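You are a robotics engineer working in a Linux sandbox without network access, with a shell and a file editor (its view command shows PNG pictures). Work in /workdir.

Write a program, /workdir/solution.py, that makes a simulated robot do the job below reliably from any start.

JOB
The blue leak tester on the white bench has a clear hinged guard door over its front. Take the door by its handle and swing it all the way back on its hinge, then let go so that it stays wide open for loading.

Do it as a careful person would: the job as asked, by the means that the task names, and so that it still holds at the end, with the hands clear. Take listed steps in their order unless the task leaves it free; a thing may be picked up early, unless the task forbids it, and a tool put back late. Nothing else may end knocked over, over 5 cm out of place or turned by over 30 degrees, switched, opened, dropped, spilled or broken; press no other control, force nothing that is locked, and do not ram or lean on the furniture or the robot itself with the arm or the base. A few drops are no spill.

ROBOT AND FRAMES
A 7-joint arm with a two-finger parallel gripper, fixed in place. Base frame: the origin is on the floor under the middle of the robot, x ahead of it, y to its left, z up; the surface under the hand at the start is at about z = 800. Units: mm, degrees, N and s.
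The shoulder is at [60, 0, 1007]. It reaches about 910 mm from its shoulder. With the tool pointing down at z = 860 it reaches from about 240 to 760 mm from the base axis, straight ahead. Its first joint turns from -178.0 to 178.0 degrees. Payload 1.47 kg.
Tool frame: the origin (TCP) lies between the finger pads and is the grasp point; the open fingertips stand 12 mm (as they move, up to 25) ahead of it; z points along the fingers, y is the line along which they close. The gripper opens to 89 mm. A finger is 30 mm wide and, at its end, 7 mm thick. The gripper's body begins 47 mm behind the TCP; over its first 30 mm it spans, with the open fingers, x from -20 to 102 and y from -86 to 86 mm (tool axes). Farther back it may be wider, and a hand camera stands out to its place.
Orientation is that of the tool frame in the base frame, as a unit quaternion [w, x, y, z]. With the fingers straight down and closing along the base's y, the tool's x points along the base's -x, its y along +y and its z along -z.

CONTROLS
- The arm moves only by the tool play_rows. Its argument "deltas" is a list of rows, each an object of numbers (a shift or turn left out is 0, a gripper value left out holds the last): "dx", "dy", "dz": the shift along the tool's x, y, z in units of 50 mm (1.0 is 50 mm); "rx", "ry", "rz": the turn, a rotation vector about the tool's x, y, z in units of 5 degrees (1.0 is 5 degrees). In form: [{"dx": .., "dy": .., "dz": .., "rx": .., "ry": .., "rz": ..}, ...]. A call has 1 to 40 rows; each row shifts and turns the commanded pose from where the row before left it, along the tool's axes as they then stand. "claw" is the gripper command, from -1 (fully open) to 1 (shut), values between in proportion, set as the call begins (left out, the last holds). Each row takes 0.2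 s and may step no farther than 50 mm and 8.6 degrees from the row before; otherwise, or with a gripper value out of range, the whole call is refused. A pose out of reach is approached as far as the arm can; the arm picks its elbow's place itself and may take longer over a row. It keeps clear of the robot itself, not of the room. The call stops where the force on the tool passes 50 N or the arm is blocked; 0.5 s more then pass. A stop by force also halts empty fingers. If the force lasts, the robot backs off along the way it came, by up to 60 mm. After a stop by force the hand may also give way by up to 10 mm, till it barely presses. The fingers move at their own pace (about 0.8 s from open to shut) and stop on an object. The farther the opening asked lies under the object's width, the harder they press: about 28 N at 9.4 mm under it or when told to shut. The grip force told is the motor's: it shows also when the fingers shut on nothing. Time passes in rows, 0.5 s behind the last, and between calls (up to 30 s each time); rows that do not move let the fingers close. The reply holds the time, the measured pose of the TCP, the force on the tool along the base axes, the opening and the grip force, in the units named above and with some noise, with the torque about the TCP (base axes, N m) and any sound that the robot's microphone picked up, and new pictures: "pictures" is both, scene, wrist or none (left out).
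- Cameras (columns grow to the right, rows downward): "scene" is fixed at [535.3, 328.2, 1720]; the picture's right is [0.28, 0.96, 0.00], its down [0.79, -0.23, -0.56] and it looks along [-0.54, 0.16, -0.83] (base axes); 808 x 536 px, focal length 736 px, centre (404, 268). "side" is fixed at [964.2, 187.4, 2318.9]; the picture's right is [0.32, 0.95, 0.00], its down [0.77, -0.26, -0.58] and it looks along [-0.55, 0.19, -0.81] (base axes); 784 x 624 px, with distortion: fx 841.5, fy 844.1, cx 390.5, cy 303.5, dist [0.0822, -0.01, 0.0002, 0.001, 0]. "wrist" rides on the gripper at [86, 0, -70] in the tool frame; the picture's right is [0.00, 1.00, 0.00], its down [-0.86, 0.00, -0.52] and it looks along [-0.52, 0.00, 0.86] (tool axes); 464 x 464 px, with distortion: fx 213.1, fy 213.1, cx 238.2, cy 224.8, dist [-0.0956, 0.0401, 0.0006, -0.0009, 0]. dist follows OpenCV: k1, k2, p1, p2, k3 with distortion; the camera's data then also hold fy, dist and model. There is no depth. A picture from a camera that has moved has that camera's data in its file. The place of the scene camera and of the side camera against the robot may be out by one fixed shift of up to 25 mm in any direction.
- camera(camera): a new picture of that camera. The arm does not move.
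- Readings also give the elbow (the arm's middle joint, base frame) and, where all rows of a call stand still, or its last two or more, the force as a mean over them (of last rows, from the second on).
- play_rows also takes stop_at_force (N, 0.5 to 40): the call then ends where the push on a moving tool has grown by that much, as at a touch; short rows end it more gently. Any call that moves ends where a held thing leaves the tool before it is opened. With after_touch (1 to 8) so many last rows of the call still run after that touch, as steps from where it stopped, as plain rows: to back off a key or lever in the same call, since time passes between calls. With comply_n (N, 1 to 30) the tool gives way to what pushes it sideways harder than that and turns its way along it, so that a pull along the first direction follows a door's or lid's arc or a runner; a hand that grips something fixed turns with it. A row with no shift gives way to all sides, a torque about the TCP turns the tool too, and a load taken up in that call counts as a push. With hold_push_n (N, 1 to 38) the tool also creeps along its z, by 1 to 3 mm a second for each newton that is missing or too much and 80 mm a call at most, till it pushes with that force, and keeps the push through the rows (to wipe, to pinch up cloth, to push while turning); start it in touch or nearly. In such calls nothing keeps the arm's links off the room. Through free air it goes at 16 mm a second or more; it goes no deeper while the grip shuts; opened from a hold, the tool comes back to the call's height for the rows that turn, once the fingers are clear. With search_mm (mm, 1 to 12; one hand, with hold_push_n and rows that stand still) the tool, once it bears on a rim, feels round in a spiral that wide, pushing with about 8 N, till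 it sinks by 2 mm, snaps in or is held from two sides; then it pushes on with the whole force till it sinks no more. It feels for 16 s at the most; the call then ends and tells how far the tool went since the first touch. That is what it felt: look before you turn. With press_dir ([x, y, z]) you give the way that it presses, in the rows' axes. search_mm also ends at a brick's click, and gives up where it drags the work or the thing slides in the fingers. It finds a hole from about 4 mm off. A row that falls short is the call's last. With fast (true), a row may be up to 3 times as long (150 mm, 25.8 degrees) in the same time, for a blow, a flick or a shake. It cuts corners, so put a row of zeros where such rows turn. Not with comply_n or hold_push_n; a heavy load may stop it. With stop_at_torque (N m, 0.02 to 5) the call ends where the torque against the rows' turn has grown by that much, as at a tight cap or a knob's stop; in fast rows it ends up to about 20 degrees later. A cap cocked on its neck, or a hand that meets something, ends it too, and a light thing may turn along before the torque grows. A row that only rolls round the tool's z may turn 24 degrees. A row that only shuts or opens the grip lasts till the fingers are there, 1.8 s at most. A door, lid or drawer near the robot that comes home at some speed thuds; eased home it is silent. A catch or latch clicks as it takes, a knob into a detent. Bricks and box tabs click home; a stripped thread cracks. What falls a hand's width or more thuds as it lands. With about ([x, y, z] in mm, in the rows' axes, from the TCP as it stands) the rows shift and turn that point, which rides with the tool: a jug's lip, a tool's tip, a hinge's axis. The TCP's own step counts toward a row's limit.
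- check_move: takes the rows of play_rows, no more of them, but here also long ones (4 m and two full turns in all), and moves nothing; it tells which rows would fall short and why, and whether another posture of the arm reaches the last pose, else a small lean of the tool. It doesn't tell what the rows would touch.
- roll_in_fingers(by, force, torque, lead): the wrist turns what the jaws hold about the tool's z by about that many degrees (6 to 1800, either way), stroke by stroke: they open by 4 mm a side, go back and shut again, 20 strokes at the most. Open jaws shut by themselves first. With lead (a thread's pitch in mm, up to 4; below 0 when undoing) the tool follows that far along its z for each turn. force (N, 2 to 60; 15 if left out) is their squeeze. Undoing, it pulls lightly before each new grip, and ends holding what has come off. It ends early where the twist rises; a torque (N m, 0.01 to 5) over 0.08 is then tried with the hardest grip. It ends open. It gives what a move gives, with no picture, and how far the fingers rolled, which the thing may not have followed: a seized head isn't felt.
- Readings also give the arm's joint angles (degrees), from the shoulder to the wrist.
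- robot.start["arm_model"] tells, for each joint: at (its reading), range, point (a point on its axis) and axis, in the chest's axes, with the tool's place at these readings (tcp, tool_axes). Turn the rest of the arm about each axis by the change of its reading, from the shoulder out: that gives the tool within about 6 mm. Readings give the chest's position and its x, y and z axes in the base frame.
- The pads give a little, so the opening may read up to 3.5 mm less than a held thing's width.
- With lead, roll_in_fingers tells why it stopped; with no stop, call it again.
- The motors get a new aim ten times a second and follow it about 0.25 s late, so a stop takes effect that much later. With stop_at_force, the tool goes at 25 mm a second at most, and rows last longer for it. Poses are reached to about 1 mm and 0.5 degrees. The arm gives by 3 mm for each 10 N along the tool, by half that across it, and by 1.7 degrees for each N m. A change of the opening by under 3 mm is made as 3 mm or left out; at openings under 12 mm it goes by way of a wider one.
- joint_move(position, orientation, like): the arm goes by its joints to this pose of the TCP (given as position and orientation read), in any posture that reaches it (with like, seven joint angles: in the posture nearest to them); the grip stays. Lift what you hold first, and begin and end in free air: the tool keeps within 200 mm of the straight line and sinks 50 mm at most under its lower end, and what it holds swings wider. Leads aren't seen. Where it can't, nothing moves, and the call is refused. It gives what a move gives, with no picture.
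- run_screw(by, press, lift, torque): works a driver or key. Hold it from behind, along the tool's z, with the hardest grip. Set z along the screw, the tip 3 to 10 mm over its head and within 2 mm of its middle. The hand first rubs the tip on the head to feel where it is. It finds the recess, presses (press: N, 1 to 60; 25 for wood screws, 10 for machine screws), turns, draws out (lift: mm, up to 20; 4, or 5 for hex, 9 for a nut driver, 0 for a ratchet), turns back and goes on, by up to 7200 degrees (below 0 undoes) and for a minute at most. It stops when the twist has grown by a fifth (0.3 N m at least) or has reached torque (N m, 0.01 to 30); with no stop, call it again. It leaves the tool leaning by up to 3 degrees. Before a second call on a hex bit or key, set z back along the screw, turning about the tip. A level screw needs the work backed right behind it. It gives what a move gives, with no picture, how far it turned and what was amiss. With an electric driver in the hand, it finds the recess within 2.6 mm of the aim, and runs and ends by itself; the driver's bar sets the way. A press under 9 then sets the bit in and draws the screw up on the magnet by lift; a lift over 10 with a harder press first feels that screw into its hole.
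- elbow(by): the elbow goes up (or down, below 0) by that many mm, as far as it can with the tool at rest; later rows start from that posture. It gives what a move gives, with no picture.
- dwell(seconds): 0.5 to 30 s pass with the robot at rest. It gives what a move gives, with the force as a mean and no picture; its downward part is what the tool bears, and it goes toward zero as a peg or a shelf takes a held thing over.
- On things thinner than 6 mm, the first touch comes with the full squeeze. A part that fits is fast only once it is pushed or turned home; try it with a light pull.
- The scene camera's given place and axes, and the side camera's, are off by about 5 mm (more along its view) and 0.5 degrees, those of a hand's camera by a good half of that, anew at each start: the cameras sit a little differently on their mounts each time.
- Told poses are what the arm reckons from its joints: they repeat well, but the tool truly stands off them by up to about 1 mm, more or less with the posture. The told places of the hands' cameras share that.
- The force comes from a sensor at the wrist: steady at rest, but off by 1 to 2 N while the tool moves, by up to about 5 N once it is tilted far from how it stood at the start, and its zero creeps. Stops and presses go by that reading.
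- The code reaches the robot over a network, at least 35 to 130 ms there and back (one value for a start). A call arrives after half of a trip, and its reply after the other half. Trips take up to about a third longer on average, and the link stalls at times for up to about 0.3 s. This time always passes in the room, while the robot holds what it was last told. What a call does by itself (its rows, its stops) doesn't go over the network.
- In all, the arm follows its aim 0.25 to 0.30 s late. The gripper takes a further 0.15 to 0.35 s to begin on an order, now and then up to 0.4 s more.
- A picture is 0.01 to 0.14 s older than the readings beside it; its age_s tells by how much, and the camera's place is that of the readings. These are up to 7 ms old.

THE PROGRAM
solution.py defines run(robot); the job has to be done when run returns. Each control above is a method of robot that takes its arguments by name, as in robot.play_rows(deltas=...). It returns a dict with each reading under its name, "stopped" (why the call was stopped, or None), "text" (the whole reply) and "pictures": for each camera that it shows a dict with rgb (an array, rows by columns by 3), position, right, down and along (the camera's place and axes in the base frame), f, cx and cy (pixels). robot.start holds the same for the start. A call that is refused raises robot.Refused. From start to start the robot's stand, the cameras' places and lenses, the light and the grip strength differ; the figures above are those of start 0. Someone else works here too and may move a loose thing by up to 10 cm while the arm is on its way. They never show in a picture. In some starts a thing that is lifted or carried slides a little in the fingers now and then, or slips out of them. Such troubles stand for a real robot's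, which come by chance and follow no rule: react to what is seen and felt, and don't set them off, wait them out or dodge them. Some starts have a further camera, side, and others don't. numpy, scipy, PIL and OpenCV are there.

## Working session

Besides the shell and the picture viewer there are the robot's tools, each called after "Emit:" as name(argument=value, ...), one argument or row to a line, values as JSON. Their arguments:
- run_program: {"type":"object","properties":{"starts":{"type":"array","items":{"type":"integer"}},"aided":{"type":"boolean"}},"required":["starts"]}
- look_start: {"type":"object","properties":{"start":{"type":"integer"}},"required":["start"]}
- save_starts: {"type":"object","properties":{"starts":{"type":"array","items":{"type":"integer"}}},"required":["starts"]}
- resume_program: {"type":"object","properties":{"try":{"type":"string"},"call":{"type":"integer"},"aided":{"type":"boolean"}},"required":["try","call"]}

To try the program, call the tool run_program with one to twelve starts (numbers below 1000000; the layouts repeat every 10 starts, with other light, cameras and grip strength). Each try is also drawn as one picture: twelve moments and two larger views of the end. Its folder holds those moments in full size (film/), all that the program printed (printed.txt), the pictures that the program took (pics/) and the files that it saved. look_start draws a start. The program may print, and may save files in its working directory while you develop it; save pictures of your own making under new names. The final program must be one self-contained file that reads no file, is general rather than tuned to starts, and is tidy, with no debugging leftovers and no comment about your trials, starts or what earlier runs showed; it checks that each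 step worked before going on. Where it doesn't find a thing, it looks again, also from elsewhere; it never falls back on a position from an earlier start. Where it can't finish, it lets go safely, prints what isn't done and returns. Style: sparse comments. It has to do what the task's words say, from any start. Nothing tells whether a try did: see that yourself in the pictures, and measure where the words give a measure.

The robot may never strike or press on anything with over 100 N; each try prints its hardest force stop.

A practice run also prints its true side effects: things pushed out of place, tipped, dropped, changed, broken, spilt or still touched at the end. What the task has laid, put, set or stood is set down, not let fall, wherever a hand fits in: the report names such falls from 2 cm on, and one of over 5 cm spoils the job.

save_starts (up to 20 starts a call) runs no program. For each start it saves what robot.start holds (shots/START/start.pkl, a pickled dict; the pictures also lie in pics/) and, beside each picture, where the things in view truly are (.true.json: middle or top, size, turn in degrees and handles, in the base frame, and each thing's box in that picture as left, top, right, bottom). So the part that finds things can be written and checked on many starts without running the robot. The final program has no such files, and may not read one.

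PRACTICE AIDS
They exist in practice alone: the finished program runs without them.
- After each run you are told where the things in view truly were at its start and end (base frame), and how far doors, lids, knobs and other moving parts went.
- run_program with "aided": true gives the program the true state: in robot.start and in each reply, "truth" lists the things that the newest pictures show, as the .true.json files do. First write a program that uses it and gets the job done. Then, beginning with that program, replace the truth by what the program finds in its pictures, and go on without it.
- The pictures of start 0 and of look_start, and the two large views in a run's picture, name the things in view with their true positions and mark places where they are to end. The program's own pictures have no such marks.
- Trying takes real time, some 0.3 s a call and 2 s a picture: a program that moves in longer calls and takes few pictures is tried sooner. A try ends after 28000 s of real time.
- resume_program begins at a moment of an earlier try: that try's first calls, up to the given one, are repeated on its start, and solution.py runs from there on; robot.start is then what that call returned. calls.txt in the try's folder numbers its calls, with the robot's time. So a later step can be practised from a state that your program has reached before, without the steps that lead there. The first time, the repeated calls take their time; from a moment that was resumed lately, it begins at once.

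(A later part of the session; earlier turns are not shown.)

View /workdir/viz/all_scene.png

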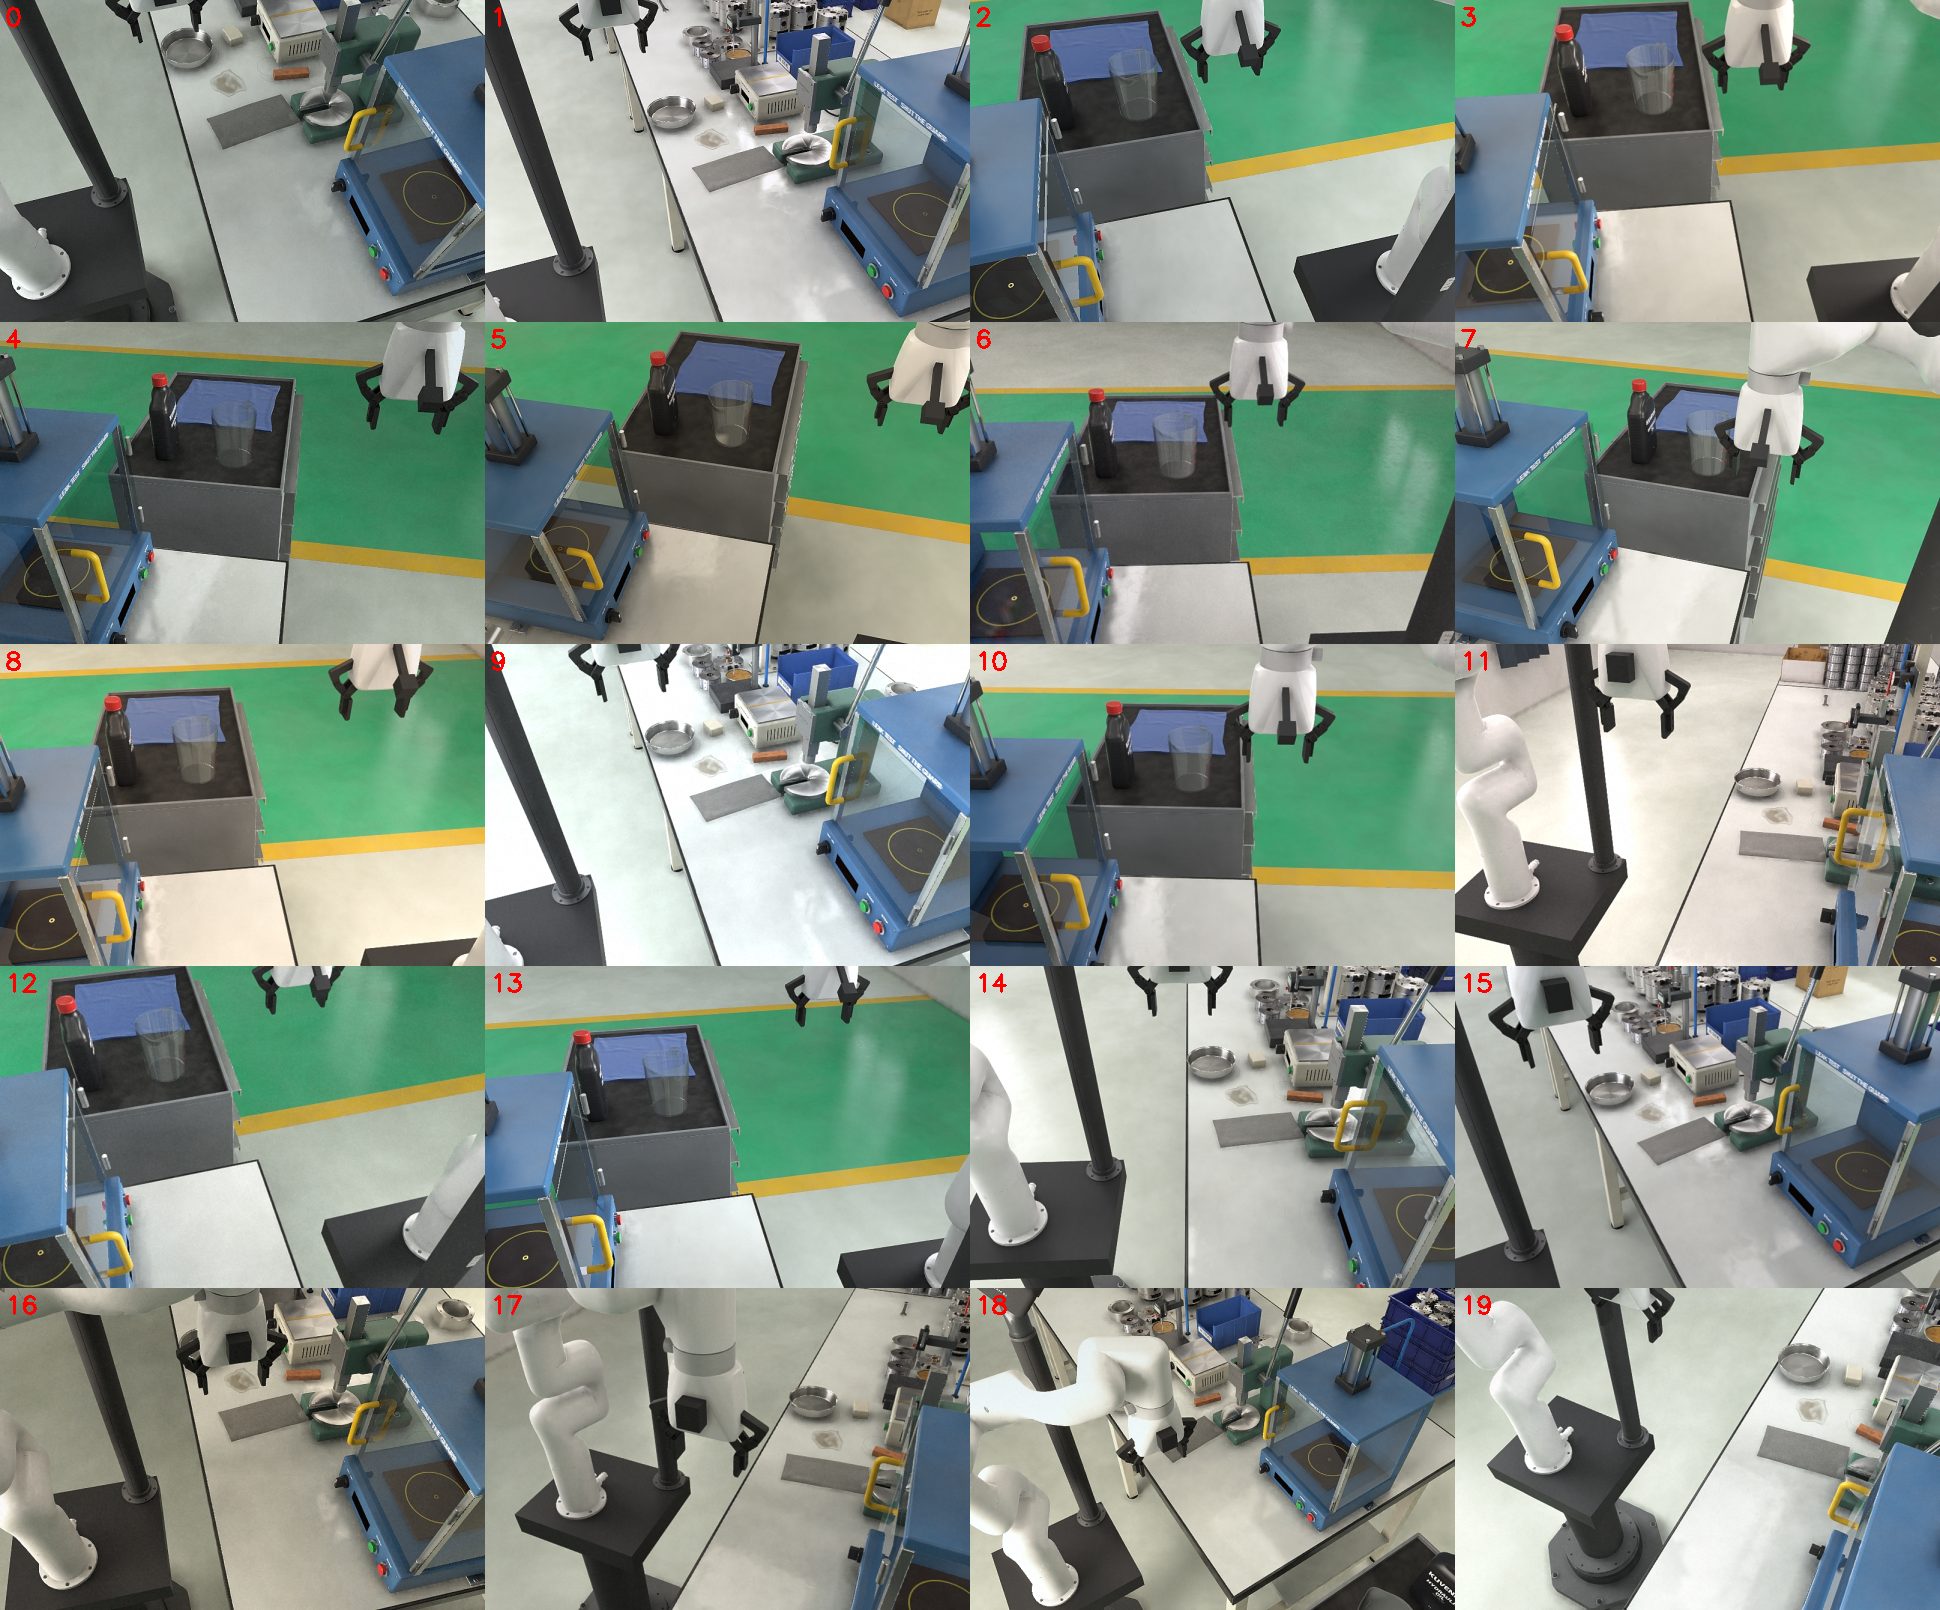

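View /workdir/viz/all_side.png

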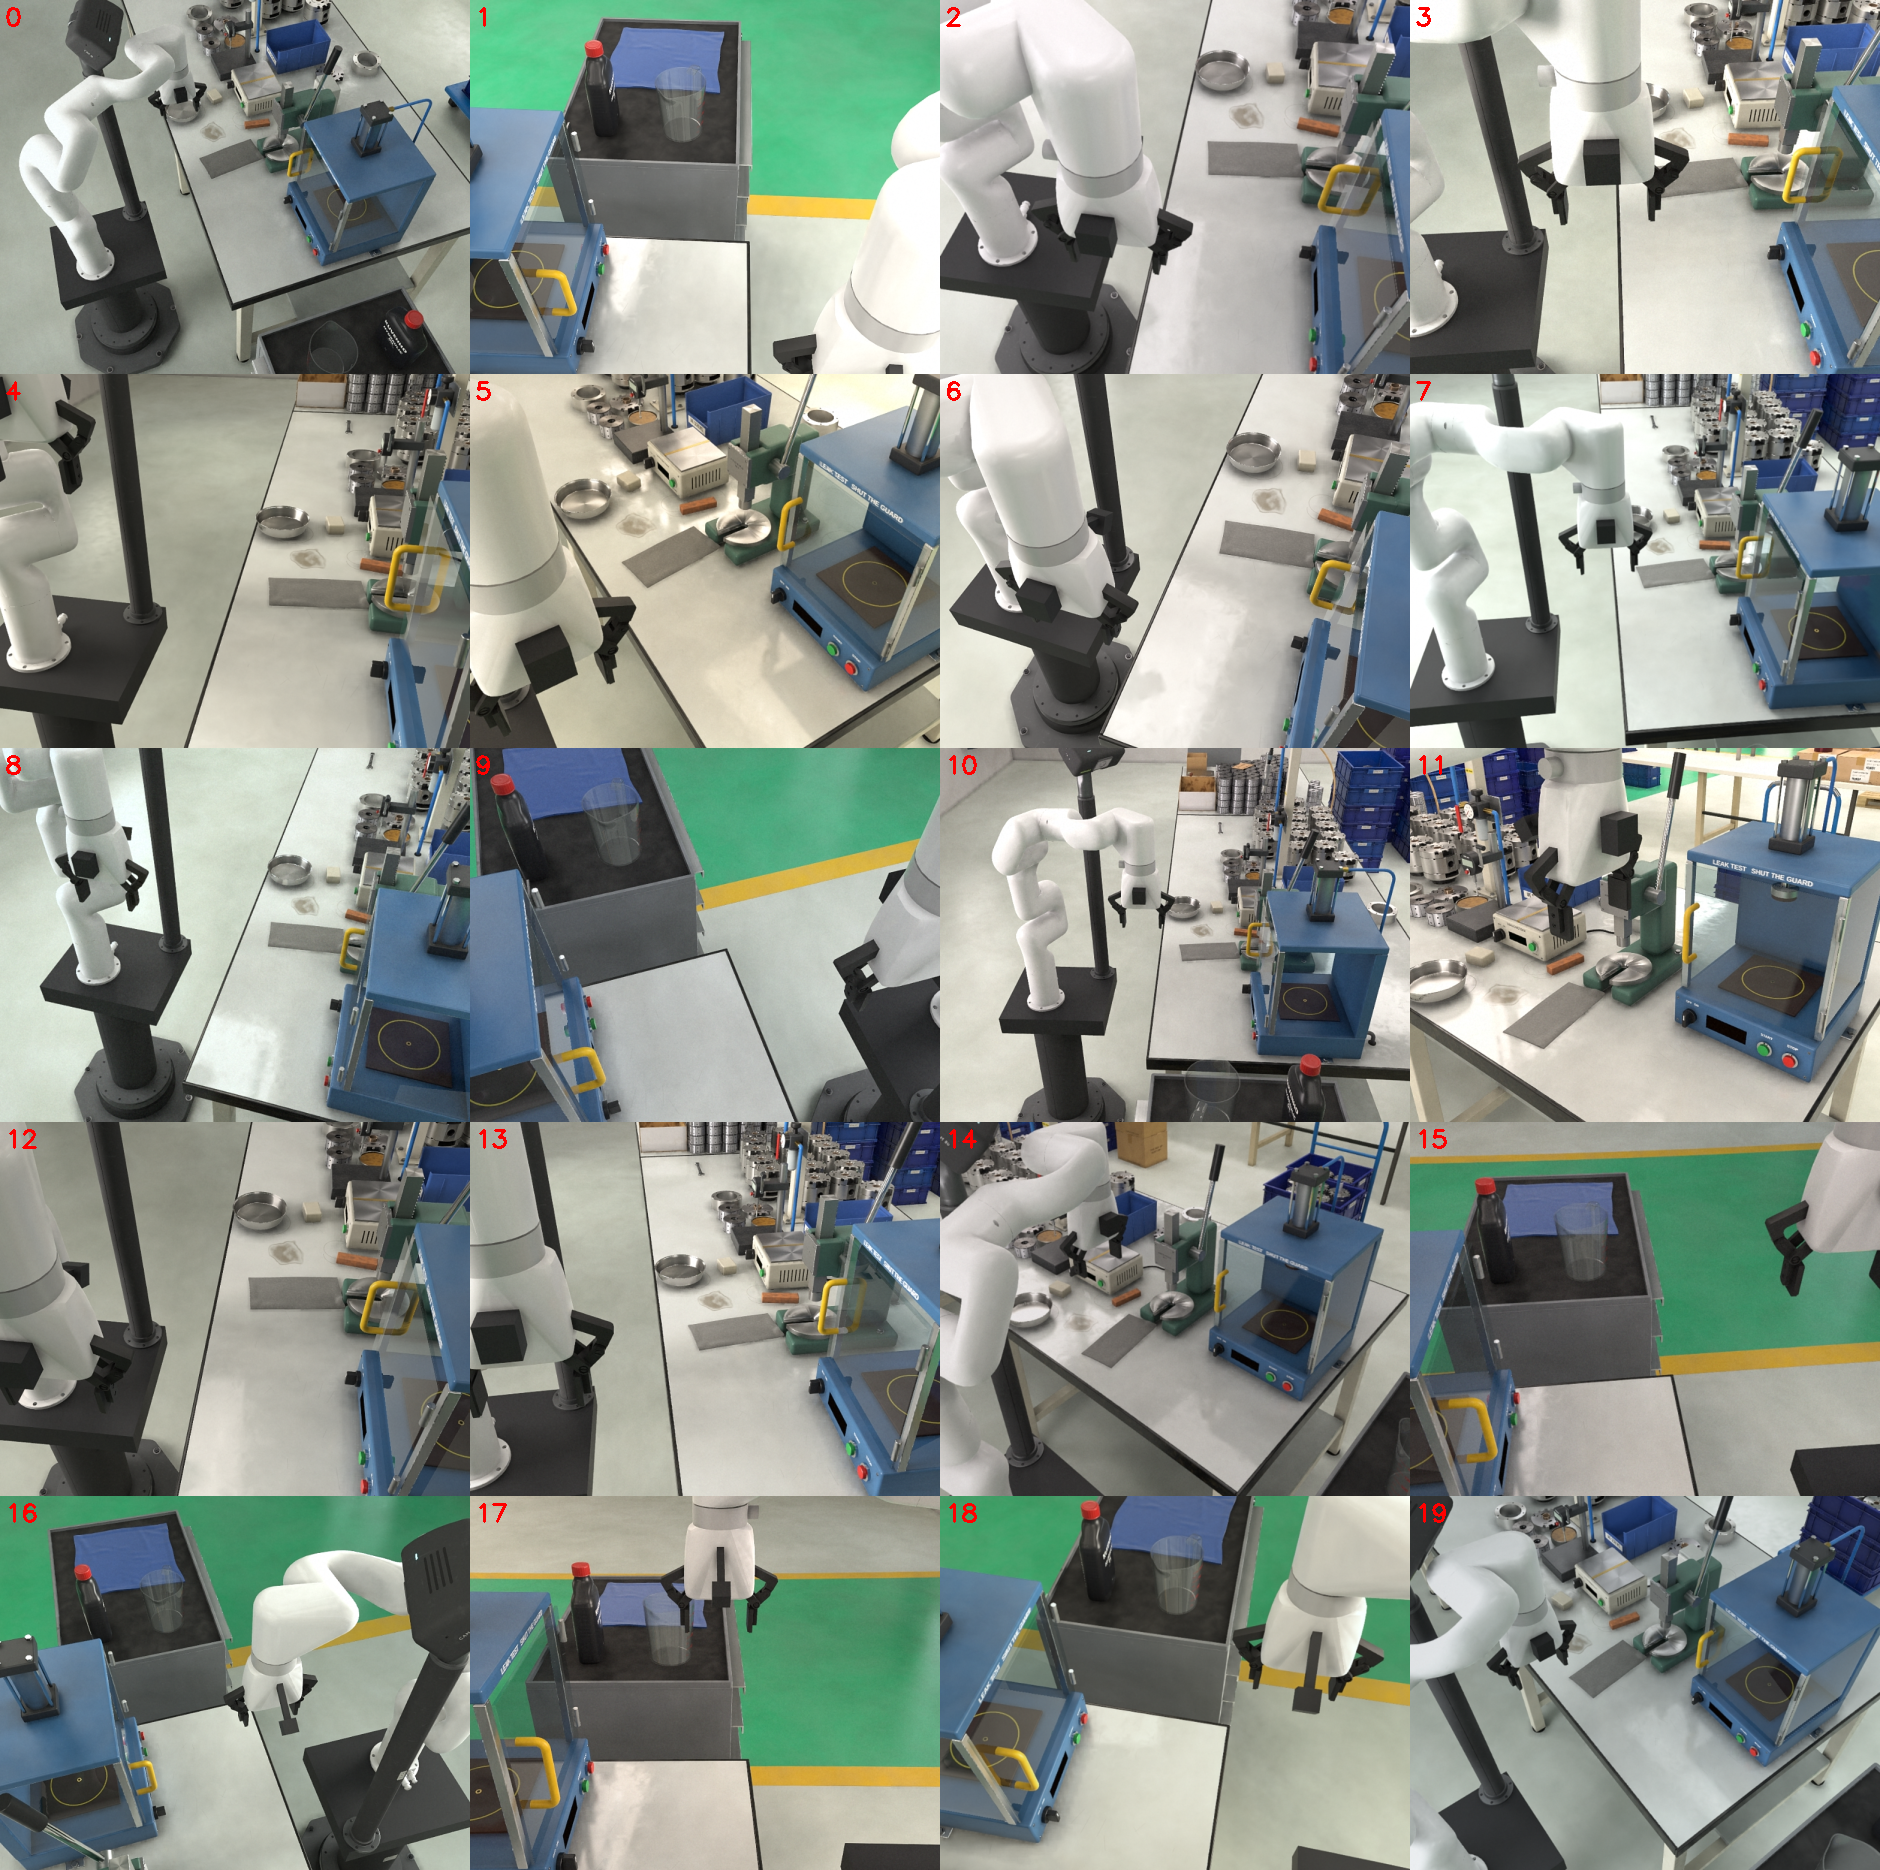

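```bash
cd /workdir; mkdir -p dev; cat > dev/kin.py <<'E'
import pickle, numpy as np
from scipy.spatial.transform import Rotation as Rot
from scipy.optimize import least_squares
S=pickle.load(open('/workdir/shots/0/start.pkl','rb'))
M=S['arm_model']; CH=np.array([0,0,1007.])
AT=np.array(M['at']);P=np.array(M['point'])+CH;A=np.array(M['axis']);A/=np.linalg.norm(A,axis=1)[:,None];RG=np.array(M['range'])
def fk(q):
    R=np.eye(3);t=np.zeros(3);pts=[]
    for i in range(7):
        pts.append(R@P[i]+t)
        r=Rot.from_rotvec(A[i]*np.radians(q[i]-AT[i])).as_matrix()
        t=R@(P[i]-r@P[i])+t;R=R@r
    return R@(np.array(M['tcp'])+CH)+t,R@np.array(M['tool_axes']).T,np.array(pts)
def tool(yaw,pitch,up=1):
    y,p=np.radians([yaw,pitch])
    z=np.array([np.cos(y)*np.cos(p),np.sin(y)*np.cos(p),-np.sin(p)])
    x=up*np.array([np.cos(y)*np.sin(p),np.sin(y)*np.sin(p),np.cos(p)])
    return np.c_[x,np.cross(z,x),z]
def ik(p,R,q0,w=0.002):
    q0=np.clip(np.array(q0,float),RG[:,0]+.1,RG[:,1]-.1)
    def f(q):
        a,b,_=fk(q)
        return np.r_[a-p,200*Rot.from_matrix(b@R.T).as_rotvec(),w*(q-q0)]
    s=least_squares(f,q0,bounds=(RG[:,0],RG[:,1]))
    return s.x,np.linalg.norm(s.fun[:6])
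if __name__=='__main__':
    np.set_printoptions(precision=0,suppress=True,linewidth=150)
    print(fk(np.zeros(7)))
    for hinge in ([348,715],[298,765],[298,665]):
      for q0,pitch in (([90,0,0,60,0,-20,0],0),([60,60,-80,90,0,-40,90],0),([60,60,80,90,0,-40,-90],0),([90,0,0,60,0,20,0],40)):
        print(hinge,q0,pitch)
        q=q0
        for th in range(0,116,5):
            r=Rot.from_euler('z',th,degrees=True).apply([-263,-34,0])+[*hinge,1025]
            rel=np.interp(th,[0,20,90],[25,25,72])
            q,e=ik(r,tool(90+th-rel,pitch),q)
            if th%20==0 or th==115:print(th,q,round(e,1),fk(q)[2][3],fk(q)[2][5])
E
python3 dev/kin.py
```

```text
(array([ -41.,    0., 1889.]), array([[-1.,  0., -0.],
       [-0., -1.,  0.],
       [-0.,  0.,  1.]]), array([[  60.,    0., 1007.],
       [  60.,    0., 1007.],
       [  60.,   -0., 1300.],
       [ 113.,   -0., 1300.],
       [  35.,   -0., 1642.],
       [  35.,   -0., 1642.],
       [ -41.,    0., 1739.]]))
[348, 715] [90, 0, 0, 60, 0, -20, 0] 0
0 [104.  40.  -2. 107.  43. -64. -21.] 0.0 [   6.  222. 1198.] [-44. 469. 954.]
20 [ 89.  25.  -4. 138.  -0. -72.   2.] 0.0 [  68.  170. 1251.] [ 94. 347. 949.]
40 [ 77.  20. -12. 147. -26. -80.  10.] 0.0 [ 104.  142. 1265.] [188. 274. 950.]
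60 [ 64.  24. -21. 140. -53. -87.  19.] 0.0 [ 149.  140. 1254.] [305. 229. 953.]
80 [ 53.  36. -25. 118. -68. -94.  32.] 0.0 [ 206.  155. 1216.] [437. 222. 960.]
100 [ 32.  59.  -9.  66. -84. -95.  56.] 0.0 [ 301.  140. 1112.] [598. 273. 982.]
115 [ 27.  78.  -0.  26. -90. -92.  75.] 63.0 [ 325.  134. 1015.] [ 638.  293. 1003.]
[348, 715] [60, 60, -80, 90, 0, -40, 90] 0
0 [156.  84. -88. 121.   5. -30.  79.] 0.0 [-186.  165. 1037.] [  48.  426. 1011.]
20 [147.  79. -88. 137.  -3. -74.  80.] 0.0 [-153.  201. 1061.] [ 166.  341. 1012.]
40 [129.  55. -76. 143. -17. -95.  54.] 0.0 [ -57.  223. 1166.] [237. 275. 981.]
60 [ 85.  31. -45. 139. -48. -95.  27.] 0.0 [ 111.  180. 1239.] [315. 231. 957.]
80 [ 55.  37. -27. 118. -67. -95.  32.] 0.0 [ 203.  160. 1214.] [438. 222. 961.]
100 [ 32.  59.  -9.  66. -84. -95.  56.] 0.0 [ 301.  140. 1112.] [598. 273. 982.]
115 [ 27.  78.  -0.  26. -90. -92.  75.] 63.0 [ 325.  134. 1015.] [ 638.  293. 1003.]
[348, 715] [60, 60, 80, 90, 0, -40, -90] 0
0 [ 56.  76.  79. 100.  12. -88. -77.] 0.0 [ 178.  266. 1068.] [ -86.  489. 1008.]
20 [ 23.  73.  84. 137.   3. -74. -73.] 0.0 [ 298.  159. 1088.] [  18.  354. 1003.]
40 [ -4.  74.  88. 154.  -5. -58. -72.] 0.0 [ 345.   32. 1086.] [ 103.  271. 1001.]
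60 [-32.  82.  88. 156. -15. -27. -72.] 0.0 [ 334. -109. 1047.] [ 209.  216. 1001.]
80 [-42.  92.  90. 142. -16.   5. -75.] 0.0 [ 312. -158.  999.] [ 328.  193. 1005.]
100 [-32.  96.  94. 111. -12.  40. -80.] 0.0 [ 335. -111.  979.] [ 477.  209. 1012.]
115 [ -8.  94.  97.  67.  -8.  75. -84.] 0.0 [357.   9. 994.] [ 603.  259. 1018.]
[348, 715] [90, 0, 0, 60, 0, 20, 0] 40
0 [113.  17. -26. 106. -46.  17.  65.] 0.0 [  30.  131. 1273.] [  59.  462. 1159.]
20 [105.   0. -20. 132.   1.  -3.  -1.] 0.0 [  64.   53. 1300.] [  91.  356. 1125.]
40 [125. -17. -45. 144.  16.   0. -33.] 0.0 [ 121.  -22. 1298.] [ 134.  289. 1135.]
60 [125. -31. -59. 144.  11.  11. -49.] 0.0 [ 170.  -81. 1271.] [ 221.  243. 1145.]
80 [132. -38. -76. 132.   7.  26. -62.] 0.0 [ 211.  -92. 1246.] [ 325.  228. 1157.]
100 [153. -47. -97. 104.   1.  50. -73.] 0.0 [ 279.  -52. 1201.] [ 458.  248. 1167.]
115 [175. -71. -91.  65. -25.  80. -73.] 5.3 [ 341.   28. 1101.] [ 569.  287. 1164.]
[298, 765] [90, 0, 0, 60, 0, -20, 0] 0
0 [108.  50.  -0.  86.  52. -59. -33.] 0.0 [ -18.  246. 1155.] [-107.  525.  961.]
20 [ 92.  30.   2. 127.   9. -67.  -4.] 0.0 [  52.  193. 1234.] [ 35. 398. 949.]
40 [ 81.  23.  -3. 141. -14. -75.   5.] 0.0 [  89.  159. 1257.] [132. 323. 949.]
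60 [ 68.  24. -12. 140. -42. -80.  15.] 0.0 [ 133.  147. 1255.] [250. 279. 952.]
80 [ 56.  33. -18. 122. -62. -86.  28.] 0.0 [ 185.  159. 1226.] [383. 270. 958.]
100 [ 44.  56. -17.  75. -75. -94.  52.] 0.0 [ 265.  178. 1130.] [546. 322. 978.]
115 [ 33.  78.   1.  26. -90. -89.  75.] 51.4 [ 310.  161. 1015.] [ 605.  352. 1004.]
[298, 765] [60, 60, -80, 90, 0, -40, 90] 0
0 [154.  87. -89. 108.   2. -19.  85.] 0.0 [-181.  174. 1024.] [  -1.  475. 1018.]
20 [151.  83. -89. 128.  -2. -62.  84.] 0.0 [-169.  187. 1041.] [ 116.  391. 1018.]
40 [141.  82. -90. 137.  -5. -87.  84.] 0.0 [-134.  223. 1046.] [ 201.  325. 1017.]
60 [108.  40. -58. 136. -34. -95.  38.] 0.0 [  38.  214. 1213.] [277. 283. 965.]
80 [ 73.  38. -37. 120. -56. -95.  35.] 0.0 [ 154.  196. 1210.] [390. 272. 962.]
100 [ 45.  56. -19.  75. -74. -95.  52.] 0.0 [ 263.  181. 1129.] [546. 322. 979.]
115 [ 33.  78.   1.  26. -90. -89.  75.] 51.4 [ 310.  161. 1015.] [ 605.  352. 1004.]
[298, 765] [60, 60, 80, 90, 0, -40, -90] 0
0 [ 71.  80.  78.  79.  11. -82. -81.] 0.0 [ 108.  291. 1050.] [-137.  539. 1013.]
20 [ 37.  76.  84. 124.   5. -75. -76.] 0.0 [ 255.  214. 1074.] [ -33.  404. 1007.]
40 [ 13.  75.  87. 144.  -0. -65. -75.] 0.0 [ 325.  114. 1079.] [  52.  321. 1005.]
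60 [-15.  79.  88. 152.  -9. -40. -74.] 0.0 [ 352.  -22. 1060.] [ 159.  266. 1004.]
80 [-30.  88.  89. 143. -14.  -8. -75.] 0.0 [ 339. -103. 1017.] [ 277.  243. 1006.]
100 [-26.  94.  93. 116. -11.  29. -80.] 0.0 [345. -82. 987.] [ 427.  259. 1012.]
115 [ -7.  94.  96.  76.  -7.  64. -84.] 0.0 [357.  19. 994.] [ 553.  309. 1018.]
[298, 765] [90, 0, 0, 60, 0, 20, 0] 40
0 [122.  29. -34.  93. -27.  20.  56.] 0.0 [ -13.  169. 1241.] [   1.  508. 1151.]
20 [105.   9. -17. 121. -20.   0.  24.] 0.0 [  51.   95. 1289.] [  73.  408. 1130.]
40 [ 99.  -4. -10. 133.  50.   2. -52.] 0.0 [  64.   34. 1303.] [  65.  349. 1147.]
60 [ 98. -11. -22. 135.  61.  16. -78.] 0.0 [  81.   -5. 1304.] [ 151.  312. 1171.]
80 [ 92.  -6. -34. 127.  61.  37. -92.] 0.0 [  89.   16. 1303.] [ 260.  300. 1186.]
100 [  77.   17.  -39.  101.   66.   70. -106.] 0.0 [ 121.  116. 1274.] [ 395.  322. 1200.]
115 [  57.   42.  -33.   64.   70.   95. -108.] 0.0 [ 209.  178. 1194.] [ 506.  365. 1202.]
[298, 665] [90, 0, 0, 60, 0, -20, 0] 0
0 [109.  35.   2. 115.  49. -71. -22.] 0.0 [ -10.  201. 1216.] [-95. 419. 955.]
20 [ 96.  19.  -2. 148.   9. -77.  -1.] 0.0 [  47.  146. 1266.] [ 39. 297. 949.]
40 [ 84.  13. -11. 160. -19. -85.   5.] 0.0 [  83.  116. 1280.] [131. 223. 949.]
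60 [ 69.  17. -25. 156. -52. -90.  11.] 0.0 [ 127.  113. 1274.] [246. 178. 951.]
80 [ 52.  27. -25. 136. -72. -95.  22.] 0.0 [ 185.  125. 1246.] [376. 169. 954.]
100 [ 29.  45.  -5.  95. -90. -95.  40.] 0.0 [ 276.  112. 1178.] [536. 217. 967.]
115 [  21.   79.   30.   26. -121.  -95.   78.] 19.9 [ 328.  128. 1016.] [ 640.  289. 1008.]
[298, 665] [60, 60, -80, 90, 0, -40, 90] 0
0 [170.  85. -89. 132.   5. -26.  81.] 0.0 [-219.  101. 1032.] [  -1.  376. 1014.]
20 [162.  80. -90. 149.  -2. -72.  81.] 0.0 [-198.  140. 1057.] [ 116.  291. 1013.]
40 [142.  45. -77. 157. -16. -95.  44.] 0.0 [ -76.  173. 1207.] [178. 225. 970.]
60 [ 87.  21. -43. 155. -50. -95.  16.] 0.0 [ 103.  138. 1267.] [252. 179. 952.]
80 [ 52.  27. -25. 136. -72. -95.  22.] 0.0 [ 185.  125. 1246.] [376. 169. 954.]
100 [ 29.  45.  -5.  95. -90. -95.  40.] 0.0 [ 276.  112. 1178.] [536. 217. 967.]
115 [  21.   79.   30.   26. -121.  -95.   78.] 19.9 [ 328.  128. 1016.] [ 640.  289. 1008.]
[298, 665] [60, 60, 80, 90, 0, -40, -90] 0
0 [ 62.  64.  69. 109.  23. -95. -63.] 0.0 [ 145.  262. 1120.] [-131.  436.  991.]
20 [ 30.  56.  78. 146.   8. -85. -56.] 0.0 [ 250.  170. 1161.] [-21. 303. 982.]
40 [ -0.  54.  83. 164.  -8. -72. -52.] 0.0 [ 302.   50. 1173.] [ 65. 222. 978.]
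60 [-37.  66.  82. 167. -38. -39. -47.] 0.0 [ 306. -122. 1121.] [176. 168. 973.]
80 [-54.  97.  84. 154. -46.   6. -52.] 0.0 [ 273. -204.  966.] [290. 146. 978.]
100 [-43. 109.  96. 126. -32.  41. -65.] 0.0 [ 298. -153.  915.] [432. 162. 993.]
115 [-23. 106. 104.  91. -21.  69. -75.] 0.0 [343. -63. 941.] [ 555.  211. 1005.]
[298, 665] [90, 0, 0, 60, 0, 20, 0] 40
0 [101.   8.  -6. 114. -62.  25.  81.] 0.0 [  48.   91. 1290.] [  20.  421. 1174.]
20 [102.  -9. -19. 138. -54.   1.  51.] 0.0 [  76.    6. 1304.] [ 102.  319. 1147.]
40 [117. -29. -43. 152. -48.   3.  24.] 0.0 [ 141.  -79. 1282.] [ 156.  237. 1131.]
60 [123. -52. -61. 153. -47.  18.  -2.] 0.0 [ 215. -157. 1207.] [ 228.  184. 1125.]
80 [127. -66. -71. 143. -43.  34. -24.] 0.0 [ 256. -180. 1141.] [ 315.  166. 1130.]
100 [141. -74. -77. 118. -36.  55. -47.] 0.0 [ 309. -136. 1098.] [ 433.  189. 1144.]
115 [160. -76. -81.  87. -32.  77. -65.] 0.0 [ 343.  -46. 1085.] [ 532.  241. 1159.]
```

```bash
cd /workdir; cat > solution.py <<'E'
import numpy as np
from scipy.spatial.transform import Rotation as Rot

def tool(yaw,pitch):
    y,p=np.radians([yaw,pitch])
    z=np.array([np.cos(y)*np.cos(p),np.sin(y)*np.cos(p),-np.sin(p)])
    x=np.array([np.cos(y)*np.sin(p),np.sin(y)*np.sin(p),np.cos(p)])
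    return np.c_[x,np.cross(z,x),z]
def pose(r):
    w,x,y,z=r['orientation']
    return np.array(r['position'],float),Rot.from_quat([x,y,z,w]).as_matrix()
def rows(p,R,way):
    out=[]
    for p1,R1 in way:
        rv=Rot.from_matrix(R.T@R1).as_rotvec()
        n=int(max(1,np.ceil(np.linalg.norm(p1-p)/35),np.ceil(np.degrees(np.linalg.norm(rv))/7)))
        d=(p1-p)/n
        for i in range(n):
            s=R.T@d/50; t=np.degrees(rv/n)/5
            out.append(dict(zip(('dx','dy','dz','rx','ry','rz'),map(float,[*s,*t]))))
            R=R@Rot.from_rotvec(rv/n).as_matrix()
        p=p1
    return out
def run(robot):
    r=robot.start
    d=[t for t in r['truth'] if 'door' in t['name']][0] if isinstance(r['truth'],list) else None
    print(r['truth'])
    h=np.array(d['handles'][0])
    for off,yaw,pitch in (([60,-300,170],90,20),([130,-250,60],90,0),([0,-150,20],90,0),([-90,-130,20],55,0),([100,-130,20],125,0),([250,-200,20],100,0),([0,-80,0],90,0)):
        p,R=pose(r)
        r=robot.play_rows(deltas=rows(p,R,[(h+off,tool(yaw,pitch))])+[{}],pictures='both')
        print(r['text'])
    r=robot.play_rows(deltas=[{}]*6,claw=0.7,pictures='both'); print(r['text'])
    robot.camera(camera='side')
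E
```

```text
(no output)
```

Emit:
run_program(
  starts=[0],
  aided=true,
)

```text
start 0: the program ran to its end; ended at 18 s after 9 calls; force stops 0; side effects: none; picture: runs/002_start0/film.png
truly, at the start (base frame, mm): tester guard door middle [194.0, 717.0, 1021.0], turned to 0.0 degrees (shut 0.0, open 115.0); press ram middle [-130.0, 750.0, 1036.0], slid to 0.0 (shut 0.0, open 44.0); press lever middle [-67.0, 826.0, 1169.0], turned to 0.0 degrees (shut 0.0, open 120.0)
truly, at the end (base frame, mm): tester guard door middle [194.0, 717.0, 1021.0], turned to 0.0 degrees (shut 0.0, open 115.0); tester switch middle [93.0, 688.0, 838.0], turned to 0.0 degrees (shut 0.0, open 90.0); tester start button middle [260.0, 692.0, 838.0], slid to -0.0 (shut 0.0, open 3.0); tester stop button middle [310.0, 692.0, 838.0], slid to -0.0 (shut 0.0, open 3.0); sealing ram middle [200.0, 850.0, 1126.0], slid to -0.0 (shut 0.0, open 85.0); press ram middle [-130.0, 750.0, 1036.0], slid to 0.0 (shut 0.0, open 44.0); press lever middle [-67.0, 826.0, 1169.0], turned to 0.0 degrees (shut 0.0, open 120.0); rag middle [-177.0, 570.0, 801.0], its own corners [[-215.0, 452.0, 801.0], [-214.0, 454.0, 803.0], [-240.0, 671.0, 803.0], [-243.0, 671.0, 801.0]], 52% lying open
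truly, parts that move: tester guard door turns from 0 (shut) to 115 (open) degrees: 0 at the start, 0 to 0 on the way, 0 at the end; press ram slides from 0 (shut) to 44 (open) mm: 0 at the start, 0 to 0 on the way, 0 at the end; press lever turns from 0 (shut) to 120 (open) degrees: 0 at the start, 0 to 0 on the way, 0 at the end; tester start button slides from 0 (shut) to 3 (open) mm: -0 at the start, -0 to -0 on the way, -0 at the end; tester stop button slides from 0 (shut) to 3 (open) mm: -0 at the start, -0 to -0 on the way, -0 at the end; tester switch turns from 0 (shut) to 90 (open) degrees: 0 at the start, 0 to 0 on the way, 0 at the end; sealing ram slides from 0 (shut) to 85 (open) mm: -0 at the start, -0 to -0 on the way, -0 at the end
, 0.0], [-0.0001, 1.0, 0.0], [0.0, 0.0, 1.0]]
clock: 7.9
position: [135.3, 492.9, 1061.7]
orientation: [-0.5, 0.5, 0.499, 0.501]
force: [1.9, 0.8, -1.5]
moment: [0.2, 0.0, 0.3]
gripper_width: 88.8
grasp_force: 0.1
joint angles: [175.3, -44.1, -91.0, 159.0, -4.9, -66.0, -42.4]
elbow: [268.0, 36.1, 1216.9]
out of reach, approached as far as the arm can: row 1 (row 1: joint 1 at its end (1 is at the shoulder); short by 25.0 mm and 6.0 degrees)
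joints allow a turn about the tool's z of: [230.0, -140.0]
chest position: [-0.0, 0.0, 1007.0]
chest axes: [[1.0, 0.0, 0.0], [0.0, 1.0, 0.0], [0.0, 0.0, 1.0]]
clock: 9.9
position: [184.0, 551.0, 1044.2]
orientation: [0.627, -0.33, -0.626, -0.326]
force: [2.1, 1.5, -1.3]
moment: [0.13, 0.16, 0.42]
gripper_width: 88.8
grasp_force: 0.2
joint angles: [164.7, -100.9, -88.2, 130.9, -47.8, 12.9, -48.2]
elbow: [352.0, -24.9, 953.2]
joints allow a turn about the tool's z of: [310.0, -140.0]
chest position: [-0.0, 0.0, 1007.0]
chest axes: [[1.0, 0.0, 0.0], [0.0, 1.0, 0.0], [0.0, 0.0, 1.0]]
clock: 11.7
position: [335.9, 480.7, 1045.4]
orientation: [-0.543, 0.453, 0.543, 0.453]
force: [2.1, 1.2, -1.6]
moment: [0.21, 0.06, 0.37]
gripper_width: 88.8
grasp_force: 0.0
joint angles: [145.9, -89.1, -93.8, 136.8, -53.4, -4.2, -38.6]
elbow: [331.9, -121.0, 1008.0]
joints allow a turn about the tool's z of: [320.0, -160.0]
chest position: [-0.0, 0.0, 1007.0]
chest axes: [[1.0, -0.0001, 0.0], [0.0001, 1.0, 0.0], [0.0, 0.0, 1.0]]
clock: 14.9
position: [117.0, 585.9, 1027.8]
orientation: [-0.505, 0.495, 0.505, 0.495]
force: [2.1, 1.0, -1.5]
moment: [0.21, 0.01, 0.34]
gripper_width: 88.8
grasp_force: 0.1
joint angles: [175.3, -92.5, -87.2, 134.5, -175.3, 38.7, 84.2]
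elbow: [356.0, 28.0, 997.0]
out of reach, approached as far as the arm can: row 8 (row 8: joint 1, 5 at its end (1 is at the shoulder); short by 36.0 mm and 1.0 degrees)
joints allow a turn about the tool's z of: [90.0, -260.0]
chest position: [-0.0, 0.0, 1007.0]
chest axes: [[1.0, 0.0001, 0.0], [-0.0001, 1.0, 0.0], [0.0, 0.0, 1.0]]
clock: 17.7
position: [116.9, 586.0, 1027.6]
orientation: [0.505, -0.495, -0.505, -0.495]
force: [2.0, 0.9, -1.5]
mean force: [2.14, 1.0, -1.54]
moment: [0.21, 0.01, 0.34]
gripper_width: 13.2
grasp_force: 0.1
joint angles: [175.3, -92.6, -87.2, 134.5, -175.3, 38.7, 84.1]
elbow: [356.0, 27.9, 996.0]
joints allow a turn about the tool's z of: [90.0, -260.0]
chest position: [-0.0, 0.0, 1007.0]
chest axes: [[1.0, 0.0, 0.0], [0.0, 1.0, 0.0], [0.0, 0.0, 1.0]]
```

```bash
cd /workdir; ls runs/002_start0 runs/002_start0/pics; head -40 runs/002_start0/printed.txt | cut -c1-600; cat runs/002_start0/calls.txt | cut -c1-200; python3 -c "
import cv2,glob,numpy as np
f=sorted(glob.glob('runs/002_start0/pics/*wrist.png'))[-8:]
ims=[cv2.imread(x) for x in f]
cv2.imwrite('viz/w.png',np.vstack([np.hstack(ims[:4]),np.hstack(ims[4:])]))"
```

```text
runs/002_start0:
calls.txt
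film
film.png
pics
printed.txt
solution.py

runs/002_start0/pics:
000_scene.json
000_scene.png
000_side.json
000_side.png
000_wrist.json
000_wrist.png
001_scene.json
001_scene.png
001_wrist.json
001_wrist.png
002_scene.json
002_scene.png
002_wrist.json
002_wrist.png
003_scene.json
003_scene.png
003_wrist.json
003_wrist.png
004_scene.json
004_scene.png
004_wrist.json
004_wrist.png
005_scene.json
005_scene.png
005_wrist.json
005_wrist.png
006_scene.json
006_scene.png
006_wrist.json
006_wrist.png
007_scene.json
007_scene.png
007_wrist.json
007_wrist.png
008_scene.json
008_scene.png
008_wrist.json
008_wrist.png
009_side.json
009_side.png
[{'name': 'tester guard door', 'centre': [194.0, 717.0, 1021.0], 'handles': [[85.0, 681.0, 1025.0]], 'moves': 'turns', 'axis': [0.0, 0.0, 1.0], 'pivot': [348.0, 715.0, 800.0], 'now': 0.0, 'shut_open': [0.0, 115.0]}, {'name': 'press ram', 'centre': [-130.0, 750.0, 1036.0], 'moves': 'slides', 'axis': [0.0, 0.0, -1.0], 'now': 0.0, 'shut_open': [0.0, 44.0]}, {'name': 'press lever', 'centre': [-67.0, 826.0, 1169.0], 'handles': [[-66.0, 858.0, 1286.0]], 'moves': 'turns', 'axis': [1.0, 0.0, 0.0], 'pivot': [-88.0, 790.0, 1035.0], 'now': 0.0, 'shut_open': [0.0, 120.0]}]
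clock: 4.0
position: [144.5, 381.0, 1194.9]
orientation: [-0.405, 0.579, 0.579, 0.407]
force: [1.8, 0.6, -1.2]
moment: [0.13, 0.09, 0.28]
gripper_width: 88.8
grasp_force: 0.1
joint angles: [86.5, -57.8, -7.6, 158.3, 25.6, 11.0, -33.9]
elbow: [53.2, -219.8, 1206.9]
joints allow a turn about the tool's z of: [240.0, -210.0]
chest position: [-0.0, 0.0, 1007.0]
chest axes: [[1.0, 0.0, 0.0], [0.0, 1.0, 0.0], [0.0, 0.0, 1.0]]
clock: 5.6
position: [214.7, 430.9, 1085.2]
orientation: [-0.5, 0.5, 0.502, 0.498]
force: [2.2, 1.1, -1.4]
moment: [0.19, 0.01, 0.35]
gripper_width: 88.8
grasp_force: 0.1
joint angles: [142.3, -67.5, -74.1, 166.6, -0.5, -41.9, -62.3]
elbow: [301.0, -122.1, 1131.9]
joints allow a turn about the tool's z of: [300.0, -210.0]
chest position: [-0.0, 0.0, 1007.0]
chest axes: [[1.0, 0.0001, 0.0], [-0.0001, 1.0, 0.0], [0.0, 0.0, 1.0]]
clock: 7.1
position: [135.0, 493.2, 1060.8]
orientation: [-0.5, 0.499, 0.5, 0.501]
force: [2.1, 1.2, -1.4]
moment: [0.21, 0.01, 0.34]
gripper_width: 88.8
grasp_force: 0.0
joint angles: [175.5, -48.0, -89.9, 159.1, -3.4, -65.9, -46.8]
elbow: [281.1, 35.1, 1203.0]
out of reach, approached as far as the arm can: row 4 (row 4: joint 1 at its end (1 is at the shoulder); short by 31.0 mm and 0.0 degrees)
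joints allow a turn about the tool's z of: [230.0, -140.0]
chest position: [-0.0, 0.0, 1007.0]
chest axes: [[1.0, 0.0001, 0.0], [-0.0001, 1.0, 0.0], [0.0, 0.0, 1.0]]
clock: 7.9
position: [135.3, 492.9, 1061.7]
1 4.0 s play_rows
2 5.6 s play_rows
3 7.1 s play_rows
4 7.9 s play_rows
5 9.9 s play_rows
6 11.7 s play_rows
7 14.9 s play_rows
8 17.7 s play_rows
9 17.8 s camera
```

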